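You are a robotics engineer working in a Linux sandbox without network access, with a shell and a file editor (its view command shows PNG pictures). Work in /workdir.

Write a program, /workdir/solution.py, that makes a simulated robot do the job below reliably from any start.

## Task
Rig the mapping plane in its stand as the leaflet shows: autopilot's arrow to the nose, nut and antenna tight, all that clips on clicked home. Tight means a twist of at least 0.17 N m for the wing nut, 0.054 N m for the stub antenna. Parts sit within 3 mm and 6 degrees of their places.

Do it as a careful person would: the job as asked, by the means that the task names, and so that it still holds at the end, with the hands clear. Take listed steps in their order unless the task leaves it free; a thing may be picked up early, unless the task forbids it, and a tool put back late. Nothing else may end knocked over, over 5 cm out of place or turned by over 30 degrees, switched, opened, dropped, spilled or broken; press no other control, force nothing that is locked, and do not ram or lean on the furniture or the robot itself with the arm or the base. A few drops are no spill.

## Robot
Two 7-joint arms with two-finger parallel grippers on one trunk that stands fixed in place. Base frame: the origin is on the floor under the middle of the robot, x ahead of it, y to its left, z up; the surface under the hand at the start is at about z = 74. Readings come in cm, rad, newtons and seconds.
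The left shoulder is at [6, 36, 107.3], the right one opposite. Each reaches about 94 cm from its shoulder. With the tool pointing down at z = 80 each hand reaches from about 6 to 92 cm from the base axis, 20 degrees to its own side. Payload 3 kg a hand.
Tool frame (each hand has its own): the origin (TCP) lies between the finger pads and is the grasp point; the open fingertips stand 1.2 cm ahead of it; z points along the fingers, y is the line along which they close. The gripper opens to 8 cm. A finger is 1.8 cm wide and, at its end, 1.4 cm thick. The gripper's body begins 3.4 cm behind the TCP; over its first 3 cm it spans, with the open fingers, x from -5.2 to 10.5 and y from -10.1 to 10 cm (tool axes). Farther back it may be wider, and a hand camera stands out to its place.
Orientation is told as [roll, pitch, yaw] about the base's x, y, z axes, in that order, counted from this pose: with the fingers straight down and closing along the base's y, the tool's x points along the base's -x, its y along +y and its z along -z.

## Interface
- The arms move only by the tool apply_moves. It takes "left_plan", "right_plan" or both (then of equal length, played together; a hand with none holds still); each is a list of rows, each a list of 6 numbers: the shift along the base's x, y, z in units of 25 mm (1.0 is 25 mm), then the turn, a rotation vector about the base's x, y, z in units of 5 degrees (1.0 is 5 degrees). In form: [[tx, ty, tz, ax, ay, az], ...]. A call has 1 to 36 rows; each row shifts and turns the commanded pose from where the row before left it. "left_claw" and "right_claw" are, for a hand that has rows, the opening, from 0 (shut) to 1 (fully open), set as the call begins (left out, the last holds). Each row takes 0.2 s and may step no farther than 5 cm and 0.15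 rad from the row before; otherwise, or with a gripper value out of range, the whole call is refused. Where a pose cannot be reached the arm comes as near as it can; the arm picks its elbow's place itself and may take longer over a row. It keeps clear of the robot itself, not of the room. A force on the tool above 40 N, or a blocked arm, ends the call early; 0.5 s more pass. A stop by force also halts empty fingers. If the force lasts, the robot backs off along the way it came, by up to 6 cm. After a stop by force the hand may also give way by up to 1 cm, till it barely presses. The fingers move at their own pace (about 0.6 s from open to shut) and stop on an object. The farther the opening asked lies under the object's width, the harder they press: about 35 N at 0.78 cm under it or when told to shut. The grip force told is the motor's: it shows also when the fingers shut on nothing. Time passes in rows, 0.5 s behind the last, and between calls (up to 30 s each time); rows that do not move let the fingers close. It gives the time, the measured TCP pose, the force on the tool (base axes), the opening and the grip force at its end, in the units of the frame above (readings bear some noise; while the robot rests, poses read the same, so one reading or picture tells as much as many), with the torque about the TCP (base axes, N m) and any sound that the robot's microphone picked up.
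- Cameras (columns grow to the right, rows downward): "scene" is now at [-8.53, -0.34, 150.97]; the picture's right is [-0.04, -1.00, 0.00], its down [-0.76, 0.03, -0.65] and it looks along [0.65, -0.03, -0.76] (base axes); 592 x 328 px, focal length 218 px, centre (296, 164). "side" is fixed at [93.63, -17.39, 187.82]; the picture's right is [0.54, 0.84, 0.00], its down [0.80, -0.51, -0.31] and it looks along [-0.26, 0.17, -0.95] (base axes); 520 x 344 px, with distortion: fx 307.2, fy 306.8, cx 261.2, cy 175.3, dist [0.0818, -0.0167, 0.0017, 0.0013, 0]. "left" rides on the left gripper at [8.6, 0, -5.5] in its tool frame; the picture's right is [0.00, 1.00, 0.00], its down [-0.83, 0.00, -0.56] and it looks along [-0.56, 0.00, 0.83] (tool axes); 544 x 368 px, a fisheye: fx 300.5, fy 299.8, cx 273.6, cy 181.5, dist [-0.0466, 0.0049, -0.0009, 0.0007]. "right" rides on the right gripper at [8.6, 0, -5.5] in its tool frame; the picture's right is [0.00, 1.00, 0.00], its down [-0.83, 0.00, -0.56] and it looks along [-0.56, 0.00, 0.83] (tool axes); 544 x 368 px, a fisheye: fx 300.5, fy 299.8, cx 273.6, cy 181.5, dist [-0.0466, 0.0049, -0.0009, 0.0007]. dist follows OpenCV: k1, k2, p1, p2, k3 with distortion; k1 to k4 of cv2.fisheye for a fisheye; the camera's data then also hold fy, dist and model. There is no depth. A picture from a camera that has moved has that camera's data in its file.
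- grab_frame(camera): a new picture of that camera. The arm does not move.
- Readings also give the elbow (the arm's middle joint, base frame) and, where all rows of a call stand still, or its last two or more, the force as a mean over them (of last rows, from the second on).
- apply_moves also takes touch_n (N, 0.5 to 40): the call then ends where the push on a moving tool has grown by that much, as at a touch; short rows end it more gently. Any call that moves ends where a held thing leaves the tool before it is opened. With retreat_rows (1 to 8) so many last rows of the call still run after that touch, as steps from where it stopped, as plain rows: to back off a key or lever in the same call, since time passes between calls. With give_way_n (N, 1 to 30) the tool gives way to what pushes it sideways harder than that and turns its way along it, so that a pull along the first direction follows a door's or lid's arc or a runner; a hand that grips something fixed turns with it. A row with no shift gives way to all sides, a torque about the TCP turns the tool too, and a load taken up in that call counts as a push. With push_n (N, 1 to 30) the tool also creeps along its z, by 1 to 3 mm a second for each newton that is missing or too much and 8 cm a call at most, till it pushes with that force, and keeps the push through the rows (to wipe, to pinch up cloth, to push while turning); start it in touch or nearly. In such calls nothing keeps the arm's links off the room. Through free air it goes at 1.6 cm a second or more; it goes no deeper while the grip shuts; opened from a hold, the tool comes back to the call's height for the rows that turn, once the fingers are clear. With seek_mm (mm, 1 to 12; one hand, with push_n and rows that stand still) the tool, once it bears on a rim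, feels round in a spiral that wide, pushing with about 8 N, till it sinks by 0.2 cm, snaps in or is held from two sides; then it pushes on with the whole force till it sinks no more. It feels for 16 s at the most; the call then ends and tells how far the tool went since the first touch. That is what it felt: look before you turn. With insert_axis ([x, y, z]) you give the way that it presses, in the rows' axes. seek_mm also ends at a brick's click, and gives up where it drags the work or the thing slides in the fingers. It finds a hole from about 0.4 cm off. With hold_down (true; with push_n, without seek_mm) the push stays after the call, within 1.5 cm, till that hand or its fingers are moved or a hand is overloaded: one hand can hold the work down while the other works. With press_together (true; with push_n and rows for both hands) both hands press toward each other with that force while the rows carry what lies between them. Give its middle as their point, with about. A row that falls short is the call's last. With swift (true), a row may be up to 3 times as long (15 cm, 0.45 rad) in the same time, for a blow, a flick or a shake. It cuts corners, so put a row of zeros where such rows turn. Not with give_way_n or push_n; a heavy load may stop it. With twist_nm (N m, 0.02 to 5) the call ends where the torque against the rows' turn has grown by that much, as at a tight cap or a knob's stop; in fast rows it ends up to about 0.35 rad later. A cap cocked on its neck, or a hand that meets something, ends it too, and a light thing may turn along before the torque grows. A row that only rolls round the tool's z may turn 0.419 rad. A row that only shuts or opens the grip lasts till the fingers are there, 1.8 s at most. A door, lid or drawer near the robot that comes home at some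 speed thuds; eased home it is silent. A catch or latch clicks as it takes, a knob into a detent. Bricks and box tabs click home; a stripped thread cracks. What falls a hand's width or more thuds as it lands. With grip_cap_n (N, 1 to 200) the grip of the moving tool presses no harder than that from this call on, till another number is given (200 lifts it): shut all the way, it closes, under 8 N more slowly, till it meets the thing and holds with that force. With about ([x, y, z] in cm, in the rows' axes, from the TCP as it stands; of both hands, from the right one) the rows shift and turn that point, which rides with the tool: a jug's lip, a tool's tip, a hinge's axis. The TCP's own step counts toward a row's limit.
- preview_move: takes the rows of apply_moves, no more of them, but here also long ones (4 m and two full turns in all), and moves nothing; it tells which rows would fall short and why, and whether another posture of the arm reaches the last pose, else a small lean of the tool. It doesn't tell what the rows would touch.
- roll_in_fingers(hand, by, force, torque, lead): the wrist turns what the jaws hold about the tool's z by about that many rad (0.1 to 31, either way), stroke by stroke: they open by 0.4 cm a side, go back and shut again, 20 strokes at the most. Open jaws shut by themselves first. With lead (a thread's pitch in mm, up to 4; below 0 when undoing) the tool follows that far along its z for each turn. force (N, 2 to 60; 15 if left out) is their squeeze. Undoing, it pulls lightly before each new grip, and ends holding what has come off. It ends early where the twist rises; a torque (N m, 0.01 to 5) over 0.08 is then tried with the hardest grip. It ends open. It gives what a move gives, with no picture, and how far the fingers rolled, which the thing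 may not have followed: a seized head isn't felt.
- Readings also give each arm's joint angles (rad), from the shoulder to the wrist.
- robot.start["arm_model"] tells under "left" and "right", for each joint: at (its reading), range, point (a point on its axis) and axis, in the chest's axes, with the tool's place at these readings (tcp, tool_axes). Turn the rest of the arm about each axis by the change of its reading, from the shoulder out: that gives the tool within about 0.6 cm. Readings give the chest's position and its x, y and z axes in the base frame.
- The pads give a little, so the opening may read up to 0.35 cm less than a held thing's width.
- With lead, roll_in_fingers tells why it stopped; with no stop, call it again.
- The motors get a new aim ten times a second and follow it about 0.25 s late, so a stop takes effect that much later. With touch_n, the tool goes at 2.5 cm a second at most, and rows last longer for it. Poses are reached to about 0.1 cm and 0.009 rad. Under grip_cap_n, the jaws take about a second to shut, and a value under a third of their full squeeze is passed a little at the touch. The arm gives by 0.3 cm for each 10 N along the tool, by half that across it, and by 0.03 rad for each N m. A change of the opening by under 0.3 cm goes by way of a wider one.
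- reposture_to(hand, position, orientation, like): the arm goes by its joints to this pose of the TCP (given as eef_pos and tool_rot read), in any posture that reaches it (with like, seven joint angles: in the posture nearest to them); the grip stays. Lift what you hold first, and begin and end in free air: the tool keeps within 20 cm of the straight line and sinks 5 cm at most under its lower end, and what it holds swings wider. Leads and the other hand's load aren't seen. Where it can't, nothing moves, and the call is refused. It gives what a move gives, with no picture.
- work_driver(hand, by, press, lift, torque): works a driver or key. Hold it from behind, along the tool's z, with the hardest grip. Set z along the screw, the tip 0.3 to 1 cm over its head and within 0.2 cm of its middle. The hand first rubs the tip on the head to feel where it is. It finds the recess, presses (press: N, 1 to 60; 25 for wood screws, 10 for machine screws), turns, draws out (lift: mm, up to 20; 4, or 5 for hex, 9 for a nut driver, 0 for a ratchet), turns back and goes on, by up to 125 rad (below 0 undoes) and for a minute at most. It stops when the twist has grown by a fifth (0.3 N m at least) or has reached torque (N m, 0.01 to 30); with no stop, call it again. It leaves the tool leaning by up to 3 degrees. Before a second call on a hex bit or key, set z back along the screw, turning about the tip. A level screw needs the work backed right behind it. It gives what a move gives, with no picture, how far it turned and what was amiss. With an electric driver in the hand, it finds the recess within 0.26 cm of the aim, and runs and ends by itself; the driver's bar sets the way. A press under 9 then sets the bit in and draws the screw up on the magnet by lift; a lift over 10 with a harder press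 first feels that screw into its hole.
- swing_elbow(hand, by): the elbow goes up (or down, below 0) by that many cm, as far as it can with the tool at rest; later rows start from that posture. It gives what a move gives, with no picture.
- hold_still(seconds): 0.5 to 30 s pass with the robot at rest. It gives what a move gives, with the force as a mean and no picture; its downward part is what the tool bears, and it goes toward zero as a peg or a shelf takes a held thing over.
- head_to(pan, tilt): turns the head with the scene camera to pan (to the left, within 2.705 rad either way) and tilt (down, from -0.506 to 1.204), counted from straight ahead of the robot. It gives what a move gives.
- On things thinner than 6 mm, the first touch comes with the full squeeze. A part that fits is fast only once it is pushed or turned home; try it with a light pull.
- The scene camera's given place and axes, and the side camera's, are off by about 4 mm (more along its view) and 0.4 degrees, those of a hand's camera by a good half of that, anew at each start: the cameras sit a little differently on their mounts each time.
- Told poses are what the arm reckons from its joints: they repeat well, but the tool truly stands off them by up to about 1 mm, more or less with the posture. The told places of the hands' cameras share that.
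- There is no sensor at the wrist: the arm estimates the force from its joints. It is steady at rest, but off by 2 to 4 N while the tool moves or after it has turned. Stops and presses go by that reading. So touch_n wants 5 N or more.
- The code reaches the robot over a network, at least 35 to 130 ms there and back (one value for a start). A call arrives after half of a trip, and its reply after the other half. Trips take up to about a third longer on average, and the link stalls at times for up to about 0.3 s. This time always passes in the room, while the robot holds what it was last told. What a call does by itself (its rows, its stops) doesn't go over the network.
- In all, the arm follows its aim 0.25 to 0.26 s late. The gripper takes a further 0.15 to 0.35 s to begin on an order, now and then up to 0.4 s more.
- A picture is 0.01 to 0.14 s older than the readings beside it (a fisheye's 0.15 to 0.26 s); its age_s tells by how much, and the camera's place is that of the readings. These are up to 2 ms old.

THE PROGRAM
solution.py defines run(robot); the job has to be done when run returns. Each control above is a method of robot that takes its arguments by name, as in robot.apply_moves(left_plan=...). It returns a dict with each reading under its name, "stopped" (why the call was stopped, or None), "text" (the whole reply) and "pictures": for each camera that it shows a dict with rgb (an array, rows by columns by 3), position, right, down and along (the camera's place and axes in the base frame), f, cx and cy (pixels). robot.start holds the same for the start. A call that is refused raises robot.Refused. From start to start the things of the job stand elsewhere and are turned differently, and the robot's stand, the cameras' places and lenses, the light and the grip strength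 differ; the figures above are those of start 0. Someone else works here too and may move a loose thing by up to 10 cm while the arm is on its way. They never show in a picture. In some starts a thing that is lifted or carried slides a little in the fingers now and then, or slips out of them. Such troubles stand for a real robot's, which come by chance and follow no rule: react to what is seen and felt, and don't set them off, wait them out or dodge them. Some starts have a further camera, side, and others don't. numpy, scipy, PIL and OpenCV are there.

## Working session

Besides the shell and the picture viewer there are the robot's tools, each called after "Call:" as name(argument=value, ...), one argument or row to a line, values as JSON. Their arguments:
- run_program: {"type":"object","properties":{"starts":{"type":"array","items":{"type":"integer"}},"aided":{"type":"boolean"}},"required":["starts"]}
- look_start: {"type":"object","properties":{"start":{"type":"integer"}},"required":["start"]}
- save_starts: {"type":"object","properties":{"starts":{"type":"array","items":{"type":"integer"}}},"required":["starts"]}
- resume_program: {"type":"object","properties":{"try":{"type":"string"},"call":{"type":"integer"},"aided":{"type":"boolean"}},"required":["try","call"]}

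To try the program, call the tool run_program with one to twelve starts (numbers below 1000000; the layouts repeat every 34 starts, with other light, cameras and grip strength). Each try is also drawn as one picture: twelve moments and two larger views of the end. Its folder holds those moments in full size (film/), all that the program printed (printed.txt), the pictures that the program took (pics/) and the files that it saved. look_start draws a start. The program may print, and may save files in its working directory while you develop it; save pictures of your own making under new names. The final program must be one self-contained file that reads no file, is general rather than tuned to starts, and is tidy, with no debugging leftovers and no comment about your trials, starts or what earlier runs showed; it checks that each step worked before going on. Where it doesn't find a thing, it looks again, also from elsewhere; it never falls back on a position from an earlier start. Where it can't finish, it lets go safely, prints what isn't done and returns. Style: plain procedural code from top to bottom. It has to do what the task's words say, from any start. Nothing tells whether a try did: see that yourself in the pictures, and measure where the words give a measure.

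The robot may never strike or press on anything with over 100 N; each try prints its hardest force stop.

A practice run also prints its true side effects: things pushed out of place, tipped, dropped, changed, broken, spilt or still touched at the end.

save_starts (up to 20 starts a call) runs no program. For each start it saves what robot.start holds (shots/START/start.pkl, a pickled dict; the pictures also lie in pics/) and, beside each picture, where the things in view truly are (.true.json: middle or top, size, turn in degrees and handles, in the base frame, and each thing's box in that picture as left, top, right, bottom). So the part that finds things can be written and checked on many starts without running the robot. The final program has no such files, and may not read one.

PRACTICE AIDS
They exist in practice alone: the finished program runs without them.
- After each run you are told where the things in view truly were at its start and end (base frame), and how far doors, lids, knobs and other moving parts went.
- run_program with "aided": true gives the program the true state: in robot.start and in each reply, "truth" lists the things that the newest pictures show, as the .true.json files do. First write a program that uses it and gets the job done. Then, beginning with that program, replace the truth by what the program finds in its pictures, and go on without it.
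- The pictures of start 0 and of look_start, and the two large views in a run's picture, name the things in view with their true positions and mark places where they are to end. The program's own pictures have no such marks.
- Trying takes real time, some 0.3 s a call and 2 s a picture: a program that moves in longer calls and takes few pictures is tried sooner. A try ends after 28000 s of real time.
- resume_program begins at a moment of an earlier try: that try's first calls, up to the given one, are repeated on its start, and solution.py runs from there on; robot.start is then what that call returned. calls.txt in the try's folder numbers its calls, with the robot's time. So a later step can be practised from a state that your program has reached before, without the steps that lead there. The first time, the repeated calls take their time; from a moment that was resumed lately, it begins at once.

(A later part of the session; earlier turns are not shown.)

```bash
def room_around(others):
    """For each map cell, how far it is to the nearest thing or to the table's edge."""
    free = job.top & (height_maps(others)[0] == 0)
    return cv2.distanceTransform(free.astype(np.uint8), cv2.DIST_L2, 3) * MAP_CELL


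def aside_plan(part):
    """The best way to set a part down on bare table, from where it can go to its seat in its turn."""
    model, target = MODELS[part.kind], carry(seat_pose(STEPS[part.step]), MODELS[part.kind].middle)
    rigged = rigged_up_to(len(STEPS))
    room = room_around(rigged + poses_of(part))
    headroom = room_around([(kind, pose) for kind, pose in rigged if kind != "rest"])
    spots = np.array(list(itertools.product(range(36, 82, 2), range(-56, 57, 2), [job.table])))
    worth = (0.4 * np.minimum(room[map_cells(spots)] - model.radius, 5) + 0.2 * np.minimum(headroom[map_cells(spots)], 12)
             - 0.02 * (length(spots - middle_of(part)) + length(spots - target)))
    goals = []
    for _ in range(9):
        spot, value = spots[worth.argmax()], worth.max()
        worth[length(spots - spot) < 9] = -np.inf
        for angle in np.arange(0, 360, 30 if len(STEPS[part.step].turns) < 3 else 60) * DEG:
            goal = shift(*spot) @ turn(z=angle) @ shift(*-model.middle[:2])
            spare = room[map_cells(carry(goal, model.skin[model.skin_picks]))].min()
            if spare > 1.0:
                goals.append((goal, 0.3 * max(3 - spare, 0) - value))
    if not goals:
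        return None
    best = {}
    for plan in carry_plans(part.kind, part.pose, [goal for goal, _ in goals], poses_of(part), False):
        plan.cost += next(cost for goal, cost in goals if goal is plan.goal)
        best.setdefault(id(plan.goal), plan)
    later = rigged_up_to(part.step) + [(other.kind, other.pose) for other in loose_parts() if other.step > part.step]
    plans = sorted(best.values(), key=lambda plan: plan.cost)
    totals = []
    for plan in plans[:60]:
        totals.append(plan.cost + min((onward.cost for onward in seat_plans(part, plan.goal, later)), default=np.inf))
        if np.isfinite(totals).sum() >= 8:
            break
    return plans[np.argmin(totals)] if plans else None


def slide_plan(part):
    """A way to slide a flat part, under the shut fingers, to where it can be gripped."""
    others, model = poses_of(part), MODELS[part.kind]
    if part.kind not in SLIDE_POINTS or lean(part.pose) > 10 * DEG:
        return None
    maps, room = height_maps(others), room_around([(kind, pose) for kind, pose in others if pose[2, 3] < job.table + 3])
    outline, ways = carry(part.pose, model.skin[model.skin_picks]), []
    for way in np.vstack([ring(0, 0, 0, distance, 12) for distance in (3.0, 6.0, 9.0)]):
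        spare = [room[map_cells(outline + part_way * way)].min() for part_way in np.linspace(0, 1, 10)]
        if min(spare) >= min(spare[0], 0.5) and spare[-1] > 0.5:
            ways.append((pick_cost(part.kind, shift(*way) @ part.pose, others) + 0.1 * length(way), way))
    for cost, way in sorted(ways, key=lambda pair: pair[0])[:6]:
        tools = np.array([shift(*carry(part.pose, point)) @ turn(z=yaw * DEG) @ DOWN @ turn(y=tilt) @ shift(z=-1.2)
                          for point in SLIDE_POINTS[part.kind] for yaw in range(0, 360, 15) for tilt in TILTS])
        tools[:, 2, 3] += 0.7 * np.sin(slant(tools))
        astray = np.abs(np.cross(placed(tools, [1.2 * UP])[:, 0] - middle_of(part), way)[:, 2]) / length(way)
        costs = np.array([stance_costs(hand, tools, 0, maps)[0] + stance_costs(hand, shift(*way) @ tools, 0, maps)[0]
                          + 3 * slant(tools) + astray for hand in HANDS])
        hand, k = np.unravel_index(costs.argmin(), costs.shape)
        if cost + costs.min() < np.inf:
            return Record(hand=HANDS[hand], tool=inverse(part.pose) @ tools[k], way=way)
    return None


def hindrance(part, waiting):
    """The loose part that has to go before this one can be gripped."""
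    others = [other for other in loose_parts() if not any(other is one for one in waiting)
              and near_to([(other.kind, other.pose)], part.kind, part.pose, 12.0)]
    others.sort(key=lambda other: length(carry(other.pose, MODELS[other.kind].corners) - middle_of(part)).min())
    return next((other for count, other in enumerate(others)
                 if pick_cost(part.kind, part.pose, poses_of(part, *others[:count + 1])) < np.inf), None)
''')
drop2=open(path('70')).read()
a=drop2.index('def poses_of'); b=drop2.index('def yaw_and_tilt'); c=drop2.index('# ---------------------------------------------------------------- looking'); d=drop2.index('def begin(')
open(path('70'),'w').write((drop2[:a]+drop2[b:c]).rstrip('\n')+'\n')
open('src/90_run.py','w').write('''

# ---------------------------------------------------------------- the job

def move_aside(part, waiting=()):
    """Take one step toward having the part where it is easy to get at."""
    plan = aside_plan(part)
    if plan:
        pick_up(part, plan)
        return set_down(plan.goal)
    other = hindrance(part, (*waiting, part))
    if other:
        return move_aside(other, (*waiting, part))
    plan = slide_plan(part)
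    if not plan:
        raise Trouble(f"no way to get at the {part.kind}")
    return slide(part, plan)


def part_for(number):
    """The part for this step; of two alike, the one farther left goes to the left wing."""
    alike = [thing for thing in job.things if thing.kind == STEPS[number].kind and not thing.seated]
    alike.sort(key=lambda thing: np.inf if thing.pose is None else -thing.pose[1, 3])
    for later, thing in enumerate(alike):
        thing.step = number + later
    return alike[0]


def advance(number):
    """Do the next thing that this step needs; tells whether its part is now seated."""
    part = part_for(number)
    for thing in job.things:
        if thing.pose is None and thing.last_seen is not None:
            search(thing)
    if part.pose is None:
        uncover(part)
        return False
    for other in loose_parts():
        if other is not part and other.moves < 3 and would_be_shut_in(other, number):
            other.moves += 1
            move_aside(other)
            return False
    plans = seat_plans(part, part.pose, poses_of(part))
    if not plans:
        move_aside(part)
        return False
    pick_up(part, plans[0])
    put_in(STEPS[number], plans[0].goal)
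    return True


def rig(number):
    troubles = []
    for _ in range(30):
        try:
            if advance(number):
                return
        except Trouble as trouble:
            note("TROUBLE", trouble)  # DEV
            troubles.append(str(trouble))
            let_go()
            if len(troubles) > 7:
                break
    raise Trouble(troubles[-1] if troubles else "no way to its seat")


'''+drop2[d:drop2.index('def run(')]+'''def run(robot):
    done = 0
    try:
        begin(robot)
        for number in range(len(STEPS)):
            rig(number)
            done += 1
    except Trouble as trouble:
        print(f"Stopped: {trouble}. Not done:", ", ".join(step.kind for step in STEPS[done:]))
    park(job.hand)
''')
rep('''
def parking(hand):
    return shift(37, SIDE[hand] * 50, job.table + 38) @ turn(z=-SIDE[hand] * 70 * DEG) @ DOWN
''')
sub('''def make_room_for(hand):
    other = HANDS[hand == "left"]
    if length(job.aim[other][:3, 3] - parking(other)[:3, 3]) > 1:
        travel(other, parking(other))''','''def park(hand):
    if length(job.aim[hand][:3, 3] - parking(hand)[:3, 3]) > 1:
        travel(hand, parking(hand))


def work_with(hand):
    """Only one hand at a time is over the work."""
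    park(HANDS[hand == "left"])
    job.hand = hand''')
sub('def route(hand, goal, load):','def route(hand, goal):')
sub('''finger_points(WIDEST)[::5], load])
''','''finger_points(WIDEST)[::5]])
    if job.load:
        model = MODELS[job.load.part.kind]
        points = np.vstack([points, carry(job.load.held, model.skin[model.skin_picks])])
''')
rep('''
def travel(hand, goal, opening=None):
    """Rise, cross over and come down to the goal."""
    path = route(hand, goal)
    glide(hand, [path[0], *path, path[-1], goal], opening=opening)
    joints = solve_arm(hand, [goal])[0][0]
    if np.abs(joints - joints_now(hand)).max() > 0.45 or length(tool_pose(hand)[:3, 3] - goal[:3, 3]) > 0.5:
        note("joints off", joints_now(hand) - joints)  # DEV
        reposture(hand, goal, joints)
''')
sub('''def move_both(''','''def glide(hand, goals, **options):
    """A move that nothing should stop."""
    stopped = move(hand, goals, **options)
    if stopped:
        raise Trouble(stopped)


def move_both(''')
open('src/75_look.py','w').write('''

# ---------------------------------------------------------------- looking

KIT = (("leaflet", 1), ("green wing", 1), ("red wing", 1), ("rest", 2), ("hatch", 1), ("tailplane", 1), ("pod", 2),
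       ("clamp", 1), ("battery", 1), ("camera", 1), ("autopilot", 1), ("fin", 1), ("winglet", 2), ("antenna", 1),
       ("gps", 1), ("nut", 1), ("servo", 2))


def new_thing(kind, pose):
    step = next((number for number, step in enumerate(STEPS) if step.kind == kind), None)
    return Record(kind=kind, pose=pose, step=step, seated=step is None, last_seen=None, moves=0)


def lose(thing):
    if thing.pose is not None:
        thing.last_seen, thing.pose = middle_of(thing), None


def sweep(stations):
    """Pictures from both hands, side by side high over the table."""
    views = []
    for x, y, pitch, opening in stations:
        move_both({hand: shift(x, y + SIDE[hand] * 26, job.table + 32) @ turn(y=pitch * DEG) @ DOWN for hand in HANDS},
                  opening)
        views += [take_view(hand) for hand in HANDS]
    return views


def survey():
    """Find out how the cameras sit on the hands, and where the table and all things on it are."""
    views = sweep([(53, 0, 24, 8), (53, 21, 24, 6), (72, 18, 8, 4), (75, 0, 8, 8), (72, -18, 8, 7), (53, -21, 24, 3)])
    for hand in HANDS:
        own = [view for view in views if view.hand == hand]
        told = np.mean([inverse(view.tool) @ view.told for view in own], 0)
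        told[:3, :3] = Rotation.from_matrix(told[:3, :3]).as_matrix()
        job.mount[hand] = fit_mount(own, told)
        for view in own:
            view.pose = view.tool @ job.mount[hand]
    volume = paint_volume(views, MAP_CORNER, MAP_CORNER + np.multiply(MAP_SIZE, MAP_CELL), job.table)
    job.top = cv2.resize(volume.top, MAP_SIZE[::-1], interpolation=cv2.INTER_NEAREST) > 0
    for pose in find(views, volume, "fuselage", 1, []):
        job.things = [new_thing("fuselage", pose), new_thing("stand", pose)]
        strike_out(volume, "stand", pose)
    for kind, count in KIT:
        poses = find(views, volume, kind, count, poses_of())
        job.things += [new_thing(kind, pose) for pose in poses + [None] * (count - len(poses))]
    for number in {thing.step for thing in loose_parts()}:
        part_for(number)
    note("survey", {k: v[:3] for k, v in DEBUG.items() if len(v) > dict(KIT).get(k, 1) or not v})  # DEV


def look_around(place, radius):
    """Pictures of a place from several sides."""
    views = []
    for offset in ring(0, 0, 27, radius, 3):
        eye = np.r_[place[:2], job.table] + offset
        tools = np.array([shift(*eye) @ turn(z=yaw * DEG) @ turn(y=pitch * DEG) @ DOWN @ shift(*-job.mount["left"][:3, 3])
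                          @ shift(back) for yaw in range(-90, 91, 30) for pitch in (-15, 0, 15, 30) for back in (0, 8, 16)])
        cameras = tools @ job.mount["left"]
        rays = place - cameras[:, :3, 3]
        askance = np.arccos((rays * (cameras[:, :3, 2] - 0.15 * cameras[:, :3, 1])).sum(1) / length(rays) / 1.02)
        maps = height_maps(poses_of())
        costs = np.array([stance_costs(hand, tools, WIDEST, maps)[0] + 6 * askance ** 2 + 1.5 * (hand != job.hand)
                          + 0.2 * length(cameras[:, :3, 3] - eye) + 0.2 * length(tools[:, :3, 0] - job.aim[hand][:3, 0])
                          for hand in HANDS])
        hand, k = np.unravel_index(costs.argmin(), costs.shape)
        if costs.min() < np.inf:
            work_with(HANDS[hand])
            travel(job.hand, tools[k], WIDEST)
            views.append(take_view(job.hand))
    return views


def find_missing(views, low, high):
    """Look in these pictures for all things whose place is not known."""
    volume = paint_volume(views, low, high, job.table)
    for kind, pose in poses_of():
        strike_out(volume, kind, pose)
    for thing in job.things:
        if thing.pose is None:
            thing.pose = next(iter(find(views, volume, thing.kind, 1, poses_of())), None)
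            note("looked for", thing.kind, DEBUG[thing.kind], thing.pose is not None and thing.pose[:3, 3])  # DEV


def search(thing):
    """Look for a thing around where it was last."""
    place, thing.last_seen = thing.last_seen, None
    find_missing(look_around(place, 9.0), place[:2] - 30, place[:2] + 30)


def uncover(part):
    """Look all over the table for a part, and then under the wings."""
    for place in itertools.product((45, 75), (45, 15, -15, -45), [job.table]):
        if part.pose is None and not part.moves:
            find_missing(look_around(np.array(place), 12.0), np.subtract(place[:2], 30), np.add(place[:2], 30))
    part.moves += 1
    if part.pose is None:
        wing = next((thing for thing in loose_parts() if thing.kind.endswith("wing") and not thing.moves), None)
        if not wing:
            raise Trouble(f"the {part.kind} is nowhere to be seen")
        move_aside(wing)
        wing.moves += 1


def refit(thing, views, reaches):
    """Fit a thing anew to close pictures; tells whether the last of them shows it."""
    others = near_to(poses_of(thing), thing.kind, thing.pose)
    if thing.kind == "fuselage":
        spread = [0.15, 0.15, 0.06, 0.001, 0.001, 0.002]
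    elif thing.kind.endswith("wing") or lean(thing.pose) > 3 * DEG:
        spread = [0.3, 0.3, 0.3, 0.05, 0.05, 0.05]
    else:
        spread = [0.3, 0.3, 0.06, 0.004, 0.004, 0.05]
    pose = fit_pose(views, thing.kind, thing.pose, spread, others, reaches)
    score = agreement(views if thing.seated else views[-1:], thing.kind, pose, others)
    note("refit", thing.kind, pose[:3, 3] - thing.pose[:3, 3], turn_between(thing.pose, pose) / DEG, score)  # DEV
    if score > 0.35:
        thing.pose = pose
    return score > 0.35


def refit_load(views):
    """See whether the held part has slid in the fingers."""
    kind, held = job.load.part.kind, job.load.held
    own = [changed(view, tool=SAME, pose=job.mount[view.hand], load=[]) for view in views[-1:]]
    starts = [nudged(held, np.array([0, 0, down, 0, tilt, 0]), 0.35 * UP) for down, tilt in
              ((0, 0), (0.5, 0), (0.2, 0.2), (0.2, -0.2))]
    fits = [fit_pose(own, kind, start, [0.2, 0.05, 0.4, 0.02, 0.15, 0.02], (), (14, 8, 4, 3)) for start in starts]
    scores = [agreement(own, kind, fit) for fit in fits]
    scores[0] += 0.05
    pose = fit_pose(own, kind, fits[np.argmax(scores)], [0.03, 0.05, 0.2, 0.005, 0.04, 0.005], (), (4, 3), expected=held)
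    corners = MODELS[kind].corners
    slid = length(carry(pose, corners) - carry(held, corners)).mean()
    m = MODELS[kind].middle  # DEV
    note("in hand", kind, "wide", carry(fits[np.argmax(scores)], m) - carry(held, m), "tight",  # DEV
         carry(pose, m) - carry(held, m), turn_between(held, pose) / DEG, max(scores), "SLID" * int(slid > 0.13))  # DEV
    if slid > 0.13 and max(scores) > 0.3:
        job.load.held = pose
        views[-1].load = [(kind, views[-1].tool @ pose)]
''')
open('src/80_handle.py','w').write('''

# ---------------------------------------------------------------- handling

def approach(part, tool, opening, over):
    """Come down over a part in two stages, fitting it anew at each; tool is in the part's frame."""
    travel(job.hand, raised(part.pose @ tool, 12), opening)
    views = [take_view(job.hand)]
    if refit(part, views, (12, 6, 3)):
        glide(job.hand, [raised(part.pose @ tool, over + 4), raised(part.pose @ tool, over)], pace=2.1, rest=1)
        views.append(take_view(job.hand))
        if refit(part, views, (8, 4, 3)):
            return
    lose(part)
    raise Trouble(f"the {part.kind} is not where it was")


def pick_up(part, plan):
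    hand, width = plan.hand, plan.hold.width
    note("pick", part.kind, hand, "cost", plan.cost, plan.hold.point, "tilt", slant(part.pose @ plan.tool) / DEG, "to", plan.goal[:3, 3])  # DEV
    maps = height_maps(poses_of(part))[:2]

    def leeway(spare):
        fingers = carry(part.pose @ plan.tool, finger_points(width + spare))
        return margins_kept(fingers, maps) * (fingers[:, 2].min() > job.table + 0.05)

    work_with(hand)
    over = max(2.5, MODELS[part.kind].corners[:, 2].max() - plan.hold.floor + 0.8)
    approach(part, plan.tool, width + max((2.0, 1.4, 0.9, 0.5), key=leeway), over)
    tool = part.pose @ plan.tool
    move(hand, [tool], pace=0.45, touch_n=10)
    if length(tool_pose(hand)[:3, 3] - tool[:3, 3]) > 0.35:
        lose(part)
        raise Trouble(f"the fingers did not get around the {part.kind}")
    move(hand, [], rest=2, opening=0)
    held = inverse(tool_pose(hand)) @ part.pose
    held = shift(y=-carry(held, plan.hold.point)[1]) @ held
    lose(part)
    if not -0.7 < job.now[hand + "_gripper_width"] - width < 0.3 or job.now[hand + "_gripper_width"] < 0.15:
        raise Trouble(f"the fingers did not close on the {part.kind}")
    job.load = Record(part=part, held=held, width=job.now[hand + "_gripper_width"], origin=tool_pose(hand) @ held)
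    if part.kind.endswith("wing"):
        for hidden in job.things:
            if hidden.pose is None and hidden.kind in GRIPS:
                hidden.last_seen = part.last_seen
    glide(hand, [raised(tool, 0.6), raised(tool, 3)], pace=1.3)


def release():
    """Open the fingers a little and draw them up off the part."""
    part, hand = job.load.part, job.hand
    part.pose, width = tool_pose(hand) @ job.load.held, job.load.width
    job.load = None
    move(hand, [], rest=2, opening=width + 0.8)
    glide(hand, [raised(job.aim[hand], 1), raised(job.aim[hand], 7)], pace=2.1, rest=1)


def set_down(goal):
    """Stand the held part on the table."""
    hand, part = job.hand, job.load.part
    travel(hand, raised(goal @ inverse(job.load.held), 10))
    refit_load([take_view(hand)])
    tool = goal @ inverse(job.load.held)
    glide(hand, [raised(tool, 4)], pace=2.1)
    if not move(hand, [raised(tool, 0.6)], pace=0.4, touch_n=8):
        move(hand, [raised(tool, -0.4)], pace=0.15, touch_n=6)
    check_load()
    release()
    part.pose = shift(*(part.pose - goal)[:2, 3]) @ goal
    if not refit(part, [take_view(hand)], (12, 6, 3)):
        lose(part)


def check_load():
    if job.now[job.hand + "_gripper_width"] < max(job.load.width - 0.5, 0.12):
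        raise Trouble(f"the {job.load.part.kind} slipped out")


def let_go():
    """Get the working hand empty and up in the air, without letting anything fall."""
    hand = job.hand
    if job.load:
        try:
            check_load()
            set_down(job.load.origin)
        except Trouble:
            if job.load:
                job.load.part.last_seen, job.load = tool_pose(hand)[:3, 3], None
    move(hand, [], rest=2, opening=max(job.now[hand + "_gripper_width"] + 0.6, job.opening[hand]))
    move(hand, [raised(job.aim[hand], max(job.table + 16 - job.aim[hand][2, 3], 2))], pace=2.0)


def slide(part, plan):
    note("slide", part.kind, plan.hand, plan.way, "tilt", slant(part.pose @ plan.tool) / DEG)  # DEV
    work_with(plan.hand)
    approach(part, plan.tool, 0, 3.0)
    tool = part.pose @ plan.tool
    glide(plan.hand, [raised(tool, 0.6)], pace=1.0)
    move(plan.hand, [raised(tool, -0.5)], pace=0.12, touch_n=6)
    move(plan.hand, [shift(*plan.way) @ job.aim[plan.hand]], pace=0.35, push_n=7, insert_axis=[0, 0, -1])
    part.pose = shift(*(job.aim[plan.hand] - tool)[:2, 3]) @ part.pose
    glide(plan.hand, [raised(job.aim[plan.hand], 12)], pace=2.5, rest=1, opening=WIDEST)
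    if not refit(part, [take_view(plan.hand)], (16, 10, 6, 3)):
        lose(part)


def lookout(step, tool):
    """A pose high over the seat from which the camera sees much of the base, past the held part."""
    base, hand = thing_called(step.base), job.hand
    points = carry(base.pose, MODELS[base.kind].edge_points[::3])
    points = points[length(points - seat_pose(step)[:3, 3]) < 9]
    offsets = np.array(list(itertools.product((0, -5), (0, 5, -5, 10, -10), [0])))
    tools = [shift(*(tool[:3, :3] @ offset)[:2], step.depth + 7) @ tool for offset in offsets]
    costs = stance_costs(hand, tools, job.load.width, height_maps(poses_of()))[0] + 0.06 * length(offsets)
    for k, pose in enumerate(tools):
        view = changed(job.last_view, tool=pose, pose=pose @ job.mount[hand], fingers=finger_poses(job.load.width),
                       load=[(step.kind, pose @ job.load.held)])
        costs[k] -= np.log(in_sight(view, points, near_to(poses_of(), step.kind, seat_pose(step))).sum() + 5)
    return tools[costs.argmin()]


def lower_in(step, place, offset):
    """Lower the held part till it bears, and give how far over its seat it then is."""
    hand = job.hand
    goal = thing_called(step.base).pose @ place
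    tool, foot = shift(*offset) @ goal @ inverse(job.load.held), job.load.held[:3, 3]
    above = raised(tool, step.depth + 0.55)
    glide(hand, [raised(above, 0.7), above], pace=0.6, rest=1)
    miss = np.r_[carry(above, foot) - carry(tool_pose(hand), foot), turn_between(tool_pose(hand), above)]
    note("miss", miss[:3], miss[3:] / DEG)  # DEV
    tool = nudged(tool, 0.7 * miss, carry(tool, foot))
    glide(hand, [raised(tool, step.depth + 0.25)], pace=0.2)
    note("above", carry(tool_pose(hand), foot) - goal[:3, 3])  # DEV
    move(hand, [raised(tool, -0.6)], pace=0.14, touch_n=6)
    check_load()
    note("touch", carry(tool_pose(hand), foot) - goal[:3, 3])  # DEV
    return height_over(goal)


def height_over(goal):
    return (tool_pose(job.hand) @ job.load.held - goal)[2, 3]


def screw_down(step):
    hand = job.hand
    for _ in range(4):
        reply = call("roll_in_fingers", hand=hand, by=31, force=20, torque=TWIST[step.kind] * 1.4, lead=0.8)
        note("rolled", height_over(seat_pose(step)))  # DEV
        if reply["stopped"]:
            break
    job.aim[hand] = tool_pose(hand)


def put_in(step, goal):
    """Bring the held part to its seat, put it home and make sure of it."""
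    hand, part, base = job.hand, job.load.part, thing_called(step.base)
    place = inverse(base.pose) @ goal
    travel(hand, lookout(step, goal @ inverse(job.load.held)))
    views = [take_view(hand)]
    refit_load(views)
    refit(base, views, (10, 5, 3))
    home = 0.7 if step.kind in TWIST else 0.25
    for offset in ((0, 0), (0, 0), (0.15, 0), (-0.15, 0)):
        tool = base.pose @ place @ inverse(job.load.held)
        over = max(job.aim[hand][2, 3] - tool[2, 3] - 2, step.depth + 2.2)
        glide(hand, [raised(tool, over), raised(tool, step.depth + 2.2)], pace=2.1, rest=1)
        views.append(take_view(hand))
        refit_load(views)
        refit(base, views, (6, 4, 3))
        job.heard = ""
        if lower_in(step, place, offset) > home:
            move(hand, [], rest=4, push_n=10, seek_mm=3, insert_axis=[0, 0, -1])
            note("seek", height_over(base.pose @ place))  # DEV
        if height_over(base.pose @ place) < home:
            break
        glide(hand, [raised(job.aim[hand], step.depth + 1)], pace=0.6)
        views = []
    else:
        raise Trouble(f"the {part.kind} does not go in")
    if step.kind in TWIST:
        screw_down(step)
    else:
        start = job.aim[hand]
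        move(hand, [raised(start, -0.65)], pace=0.15, rest=1)
        move(hand, [start])
    release()
    part.pose = base.pose @ place
    views = [take_view(hand)]
    refit(base, views, (6, 4, 3))
    others = near_to(poses_of(part), part.kind, part.pose)
    seen = fit_pose(views, part.kind, part.pose, [0.1, 0.1, 0.3, 0.05, 0.05, 0.05], others, (10, 6, 3))
    note("sits", (inverse(base.pose @ place) @ seen)[:3, 3], turn_between(base.pose @ place, seen) / DEG,  # DEV
         agreement(views, part.kind, seen, others), job.heard)  # DEV
    part.pose, part.seated = base.pose @ place, True
''')
sub('''    return Record(hand=hand, image=image''','''    view = Record(hand=hand, image=image''')
sub('''< 0.12 else opening))
''','''< 0.12 else opening))
    job.last_view = view
    return view
''')
t=open('dev.py').read().replace("chart=None)","load=[])"); open('dev.py','w').write(t)
t=open('devtail.py').read().replace("def rig(step):\n    k = [s is step for s in STEPS].index(True)\n","def rig(k):\n    step = STEPS[k]\n").replace("_rig(step)","_rig(k)"); open('devtail.py','w').write(t)
E
cat > mkworld.py <<'E'
from dev import *
import dev
out={}
for s in range(34):
    st=pickle.load(open(f'shots/{s}/start.pkl','rb')); T=true_things(s)
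    V=[mkview(dict(st['pictures'][h],hand=h,state=st)) for h in HANDS]
    for v in V: v.pose=v.tool@fit_mount([v],MOUNT)
    vol=paint_volume(V,(20,-72),(104,72),74); vol.top[:]=1; W=[]
    f=find(V,vol,'fuselage',1,[]) or find(V,vol,'stand',1,[])
    if not f: print(s,'no fuselage',DEBUG); continue
    W=[('fuselage',f[0]),('stand',f[0])]; strike_out(vol,'stand',f[0]); miss=[]
    for k,n in KIT:
        ps=[p for kk,p,t in T if kk==k]
        if len(ps)<n:
            ps+=[p for p in find(V,vol,k,n,W) if all(length(p[:2,3]-q[:2,3])>2 for q in ps)][:n-len(ps)]
        if k=='leaflet' and not ps: ps=[f[0]@shift(23)]
        for p in ps: strike_out(vol,k,p)
        W+=[(k,p) for p in ps]; miss+=[k]*(n-len(ps))
    out[s]=W; L=inverse(f[0])@W[2][1]
    print(s,f[0][:2,3].round(),round(heading(f[0])/DEG),L[:2,3].round(),round(heading(L)/DEG),*miss,end=' | ')
pickle.dump(out,open('worlds.pkl','wb'))
E
python mkworld.py
cat > sim.py <<'E'
from dev import *
import dev
st=pickle.load(open('shots/0/start.pkl','rb')); dev.survey=lambda:0; begin(Record(start=st)); WW=pickle.load(open('worlds.pkl','rb'))
def pick(part,plan):
    job.load=Record(part=part,plan=plan,tilt=slant(part.pose@plan.tool)/DEG,cost=pick_cost(part.kind,part.pose,poses_of(part))); job.hand=plan.hand
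def down(goal): l=job.load; print(f'[{l.part.kind} c{l.cost:.1f} t{l.tilt:.0f}>{goal[0,3]:.0f},{goal[1,3]:.0f}]',end=' '); l.part.pose=goal; job.load=None
def put(step,goal):
    l=job.load; l.part.pose=goal; l.part.seated=True; job.load=None
    if l.plan.cost>4.5: print(f'{l.part.kind}({l.plan.cost:.1f} t{l.tilt:.0f})',end=' ')
def sl(part,plan): print(f'[SLIDE {part.kind} {length(plan.way):.0f} t{slant(part.pose@plan.tool)/DEG:.0f}]',end=' '); part.pose=shift(*plan.way)@part.pose
dev.pick_up,dev.set_down,dev.put_in,dev.slide=pick,down,put,sl
def play(W):
    job.things=[new_thing(*w) for w in W]; job.top=np.zeros(MAP_SIZE,bool); F=W[0][1]
    a,b=map_cells(np.array([[F[0,3]-30,F[1,3]-66],[F[0,3]+45,F[1,3]+66]])); job.top[a[0]:a[1],b[0]:b[1]]=1
    for n in {t.step for t in loose_parts()}: part_for(n)
    for n,step in enumerate(STEPS):
        if not any(t.kind==step.kind for t in loose_parts()): job.things.append(new_thing(step.kind,seat_pose(step))); job.things[-1].seated=True; continue
        try:
            for i in range(14):
                if advance(n): break
            else: raise Trouble('loop')
        except Trouble as e:
            p=part_for(n); print('!!FAIL',step.kind,e,p.pose[:2,3].round(),end=' '); p.pose=seat_pose(step); p.seated=True
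if __name__=='__main__':
  for s in map(int,sys.argv[1:]):
    if s in WW: t=time.time(); print(s,end=': '); play(WW[s]); print('%.0fs'%(time.time()-t),flush=True)
E
(python sim.py $(seq 0 2 33) > /tmp/s0.txt 2>&1 & python sim.py $(seq 1 2 33) > /tmp/s1.txt 2>&1; wait); sort -n /tmp/s0.txt /tmp/s1.txt
```

```text
0 [61. 10.] 0 [22. -2.] -1 | 1 [61. -5.] 0 [25. -3.] -1 | 2 [65. -5.] 0 [25.  0.] 0 | 3 [55.  0.] 0 [26. -0.] 1 | 4 [60. -0.] 0 [24.  1.] 3 rest | 5 [51.  5.] 0 [23.  3.] 0 rest | 6 [60. -0.] 0 [26.  1.] -2 | 7 [65. -5.] 0 [22.  2.] -4 gps | 8 [61. -5.] 0 [25. -3.] 1 | 9 [55. 10.] 0 [24.  1.] 4 | 10 [50.  5.] 0 [25.  0.] 0 | 11 [61. -5.] 0 [25. -1.] -3 | 12 [61.  5.] 0 [ 24. -13.] 3 rest | 13 [61. -0.] 0 [26. -0.] 0 | 14 [55. -5.] 0 [26. -2.] 1 | 15 [55. 10.] 0 [26.  2.] -1 | 16 [65. -5.] 0 [27.  1.] 1 | 17 [71. -0.] 0 [26. -2.] -1 rest | 18 [70. -0.] 0 [25. -4.] -4 | 19 [61.  5.] 0 [24.  3.] 0 | 20 [71. -5.] 0 [26.  0.] 1 | 21 [61. -5.] 0 [26.  0.] -2 | 22 [55.  0.] 0 [22.  2.] 1 | 23 [65. 10.] 0 [26.  1.] 1 | 24 [60. 15.] 0 [25. -8.] 1 rest | 25 [61. -5.] 0 [24. -4.] 1 | 26 [60. -5.] 0 [26.  0.] -2 | 27 [70. -0.] 0 [25. -2.] -3 rest | 28 [65. -5.] 0 [26.  3.] 0 rest | 29 [60. -5.] 0 [25.  4.] 1 nut | 30 [61. -5.] 0 [25.  2.] 2 rest rest | 31 [51.  5.] 0 [25. -7.] 1 rest rest | 32 [61. 10.] 0 [26. -1.] 0 | 33 [60. -0.] 0 [26. -9.] -1 | 
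Still running in the background as job /tmp/bash_jobs.1000/1aa2c0c6da9b (pid 2427).
```

```bash
cd /workdir; ls /tmp/bash_jobs.1000/1aa2c0c6da9b; cat /tmp/bash_jobs.1000/1aa2c0c6da9b/rc; ps aux | grep sim.py | head; cat /tmp/s0.txt /tmp/s1.txt | sort -n | cut -c1-400; wc -l src/*
```

```text
pid
stderr
stdout
waiter
agent     2459  0.0  0.0   4320  2692 ?        S    23:30   0:00 grep sim.py
0: [winglet c0.6 t16>74,-20] [antenna c1.3 t8>68,52] [servo c0.8 t24>76,40] [fin c1.5 t0>76,40] [tailplane c0.5 t16>44,-16] 17s
1: [nut c0.7 t16>78,24] [servo c0.0 t8>44,16] [fin c1.1 t0>80,-54] [antenna c1.0 t24>50,-44] [clamp c2.7 t0>76,14] [pod c1.8 t22>42,14] [tailplane c1.5 t38>74,-40] 19s
2: [camera c1.0 t8>48,12] !!FAIL green wing no way to get at the servo [68. 37.] [antenna c0.2 t0>74,-56] !!FAIL red wing no way to get at the servo [ 39. -54.] [clamp c3.1 t16>48,12] !!FAIL servo no way to get at the servo [ 71. -12.] [winglet c0.5 t8>48,12] [fin c1.3 t8>48,12] [tailplane c0.1 t0>80,-38] 19s
3: !!FAIL green wing no way to get at the servo [27. 44.] [pod c1.6 t38>42,-28] [winglet c0.2 t8>68,-36] !!FAIL red wing no way to get at the servo [ 46. -41.] [nut c0.6 t24>70,32] !!FAIL servo no way to get at the servo [50. 10.] [fin c0.2 t0>80,-40] [tailplane c1.5 t38>72,-28] [antenna c1.0 t32>72,-28] 17s
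4: [hatch c4.2 t38>74,36] [nut c0.8 t24>76,32] [winglet c1.2 t16>74,-18] [antenna c0.3 t0>76,-50] [SLIDE clamp 6 t24] [pod c2.0 t21>46,21] [fin c1.9 t16>42,-16] 24s
5: [clamp c0.5 t0>64,40] !!FAIL green wing no way to get at the winglet [52. 49.] [pod c1.3 t24>38,-20] !!FAIL red wing no way to get at the winglet [ 31. -34.] [nut c0.8 t16>64,40] !!FAIL servo no way to get at the servo [55. 27.] !!FAIL servo no way to get at the servo [55. 17.] !!FAIL winglet no way to get at the winglet [66. -5.] [antenna c1.4 t16>64,-12] 16s
6: [clamp c1.6 t16>76,24] [servo c3.6 t32>44,20] [winglet c0.6 t16>76,-24] [winglet c1.2 t0>44,20] [fin c2.3 t32>44,20] 16s
7: [camera c2.7 t32>46,10] [nut c1.2 t24>48,12] [servo c2.9 t8>80,28] [pod c1.5 t14>81,48] [winglet c1.7 t0>48,22] [servo c1.4 t24>48,12] [pod c1.4 t14>45,-18] [fin c1.2 t0>76,-46] [SLIDE tailplane 3 t16] [tailplane c0.3 t8>48,14] 22s
8: [nut c0.2 t8>80,28] [servo c2.4 t32>44,22] [pod c1.4 t12>79,-58] [fin c1.0 t0>68,-56] [winglet c2.3 t0>44,16] [antenna c1.5 t32>76,-36] 20s
9: [battery c1.5 t0>80,50] [clamp c3.7 t24>72,42] [SLIDE tailplane 3 t8] [nut c1.0 t24>70,-30] [servo c0.6 t0>72,-16] [winglet c2.3 t0>70,42] [antenna c1.1 t24>38,-8] 22s
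10: [clamp c1.2 t16>72,46] [pod c1.3 t24>38,-12] [pod c2.2 t22>38,-26] [winglet c0.7 t8>62,38] [antenna c0.5 t8>66,-20] 19s
11: !!FAIL green wing no way to get at the clamp [86. 34.] [SLIDE tailplane 9 t0] [pod c4.1 t34>76,-58] !!FAIL red wing no way to get at the clamp [ 37. -48.] !!FAIL clamp no way to get at the clamp [ 71. -14.] [nut c0.9 t16>76,16] [servo c3.9 t32>44,16] !!FAIL antenna no way to get at the antenna [ 64. -17.] 19s
12: [battery c1.6 t0>42,-10] !!FAIL green wing no way to get at the winglet [66. 45.] [pod c1.1 t24>42,28] !!FAIL red wing no way to get at the winglet [ 59. -59.] !!FAIL winglet no way to get at the winglet [78. -1.] [winglet c1.7 t0>62,-36] [tailplane c0.0 t0>74,-36] 15s
13: [SLIDE clamp 6 t24] [clamp c0.4 t8>76,20] [antenna c1.1 t0>76,32] [tailplane c1.5 t38>80,-40] 16s
14: [battery c4.1 t8>74,30] [autopilot c1.3 t24>36,8] [SLIDE tailplane 3 t0] [pod c1.8 t32>74,-52] [winglet c0.4 t16>66,-56] [antenna c1.2 t8>38,12] [clamp c3.3 t16>74,24] [fin c0.9 t0>78,-46] 21s
15: [autopilot c1.7 t0>72,-16] !!FAIL battery no way to get at the battery [61. 19.] !!FAIL green wing no way to get at the pod [65. 56.] [SLIDE tailplane 9 t8] !!FAIL red wing no way to get at the pod [ 58. -33.] [nut c0.6 t24>72,40] !!FAIL servo no way to get at the servo [77. 20.] !!FAIL pod no way to get at the pod [51. -2.] [pod c1.6 t32>38,-8] !!FAIL winglet no way to get at the winglet [73.
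16: !!FAIL autopilot no way to get at the autopilot [71.  2.] [clamp c3.8 t16>80,26] [servo c2.6 t38>48,12] [pod c0.3 t0>82,-41] [nut c0.5 t16>80,14] [servo c0.4 t8>50,24] [pod c2.0 t22>50,11] [winglet c1.5 t0>48,14] [tailplane c0.8 t16>80,-48] 21s
17: [autopilot c0.4 t8>68,50] [SLIDE nut 9 t38] !!FAIL green wing no way to get at the servo [87. 55.] !!FAIL red wing no way to get at the tailplane [ 62. -36.] [nut c0.3 t8>80,48] [servo c2.4 t38>54,20] !!FAIL servo no way to get at the servo [75.  9.] [pod c1.7 t21>56,19] [winglet c1.5 t0>54,20] !!FAIL tailplane no way to get at the tailplane [ 90. -18.] !!FAIL fin no way to get at the fin [ 79
18: [battery c0.4 t8>52,48] [antenna c1.7 t8>52,-34] [clamp c0.3 t8>52,18] [nut c0.2 t8>54,28] [SLIDE tailplane 9 t16] [pod c2.0 t16>51,-26] [winglet c0.5 t8>52,-54] [servo c1.3 t0>54,22] [fin c1.4 t0>54,20] [servo c1.9 t16>68,-50] [pod c2.6 t34>68,54] [winglet c1.1 t0>54,-20] [tailplane c1.6 t24>54,-20] [tailplane c0.2 t8>54,-20] [tailplane c0.2 t8>54,-20] [tailplane c0.2 t8>54,-20] [tailplane c0
19: [camera c1.5 t8>80,-30] [SLIDE clamp 6 t24] [clamp c1.4 t8>76,38] [tailplane c1.4 t8>78,-46] [servo c1.7 t24>78,-24] [pod c2.2 t14>46,25] 20s
20: [SLIDE tailplane 9 t16] [winglet c0.2 t0>54,14] [servo c1.5 t8>54,-40] [clamp c4.1 t16>80,46] [winglet c0.2 t8>54,14] [winglet c0.2 t8>54,14] [winglet c0.2 t8>54,14] [winglet c0.2 t8>54,14] [winglet c0.2 t8>54,14] [winglet c0.2 t8>54,14] [winglet c0.2 t8>54,14] [winglet c0.2 t8>54,14] [winglet c0.2 t8>54,14] [winglet c0.2 t8>54,14] [winglet c0.2 t8>54,14] [winglet c0.2 t8>54,14] [winglet c0.2 
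21: [camera c0.8 t16>42,10] [SLIDE tailplane 9 t0] [pod c1.4 t24>46,14] [clamp c4.4 t24>80,26] [nut c0.4 t16>76,18] [fin c1.4 t0>70,-44] [servo c1.7 t32>76,26] [winglet c1.2 t24>44,16] 20s
22: [clamp c1.2 t8>70,34] !!FAIL green wing no way to get at the winglet [62. 54.] [winglet c1.3 t8>70,-54] !!FAIL red wing no way to get at the winglet [ 34. -44.] !!FAIL servo no way to get at the servo [42.  8.] !!FAIL winglet no way to get at the winglet [71. -7.] !!FAIL antenna no way to get at the antenna [ 60. -10.] 14s
23: [battery c2.1 t38>80,32] [green wing c0.0 t8>55,52] !!FAIL red wing no way to get at the fin [ 82. -34.] [servo c0.7 t0>48,28] !!FAIL winglet no way to get at the winglet [72.  1.] [tailplane c2.6 t32>48,-20] [winglet c2.4 t8>70,-38] !!FAIL fin no way to get at the fin [ 92. -19.] !!FAIL antenna no way to get at the antenna [ 61. -17.] 17s
25: [nut c1.5 t38>78,22] [servo c0.9 t16>68,34] [antenna c2.6 t8>72,-52] [fin c1.2 t8>46,-36] 14s
   18 src/00_head.py
  190 src/10_geom.py
  172 src/20_models.py
  199 src/30_edges.py
  172 src/40_search.py
  149 src/50_arms.py
  346 src/60_plan.py
   62 src/70_job.py
  140 src/75_look.py
  194 src/80_handle.py
   90 src/90_run.py
 1732 totalcat: /tmp/bash_jobs.1000/1aa2c0c6da9b/rc: No such file or directory
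```

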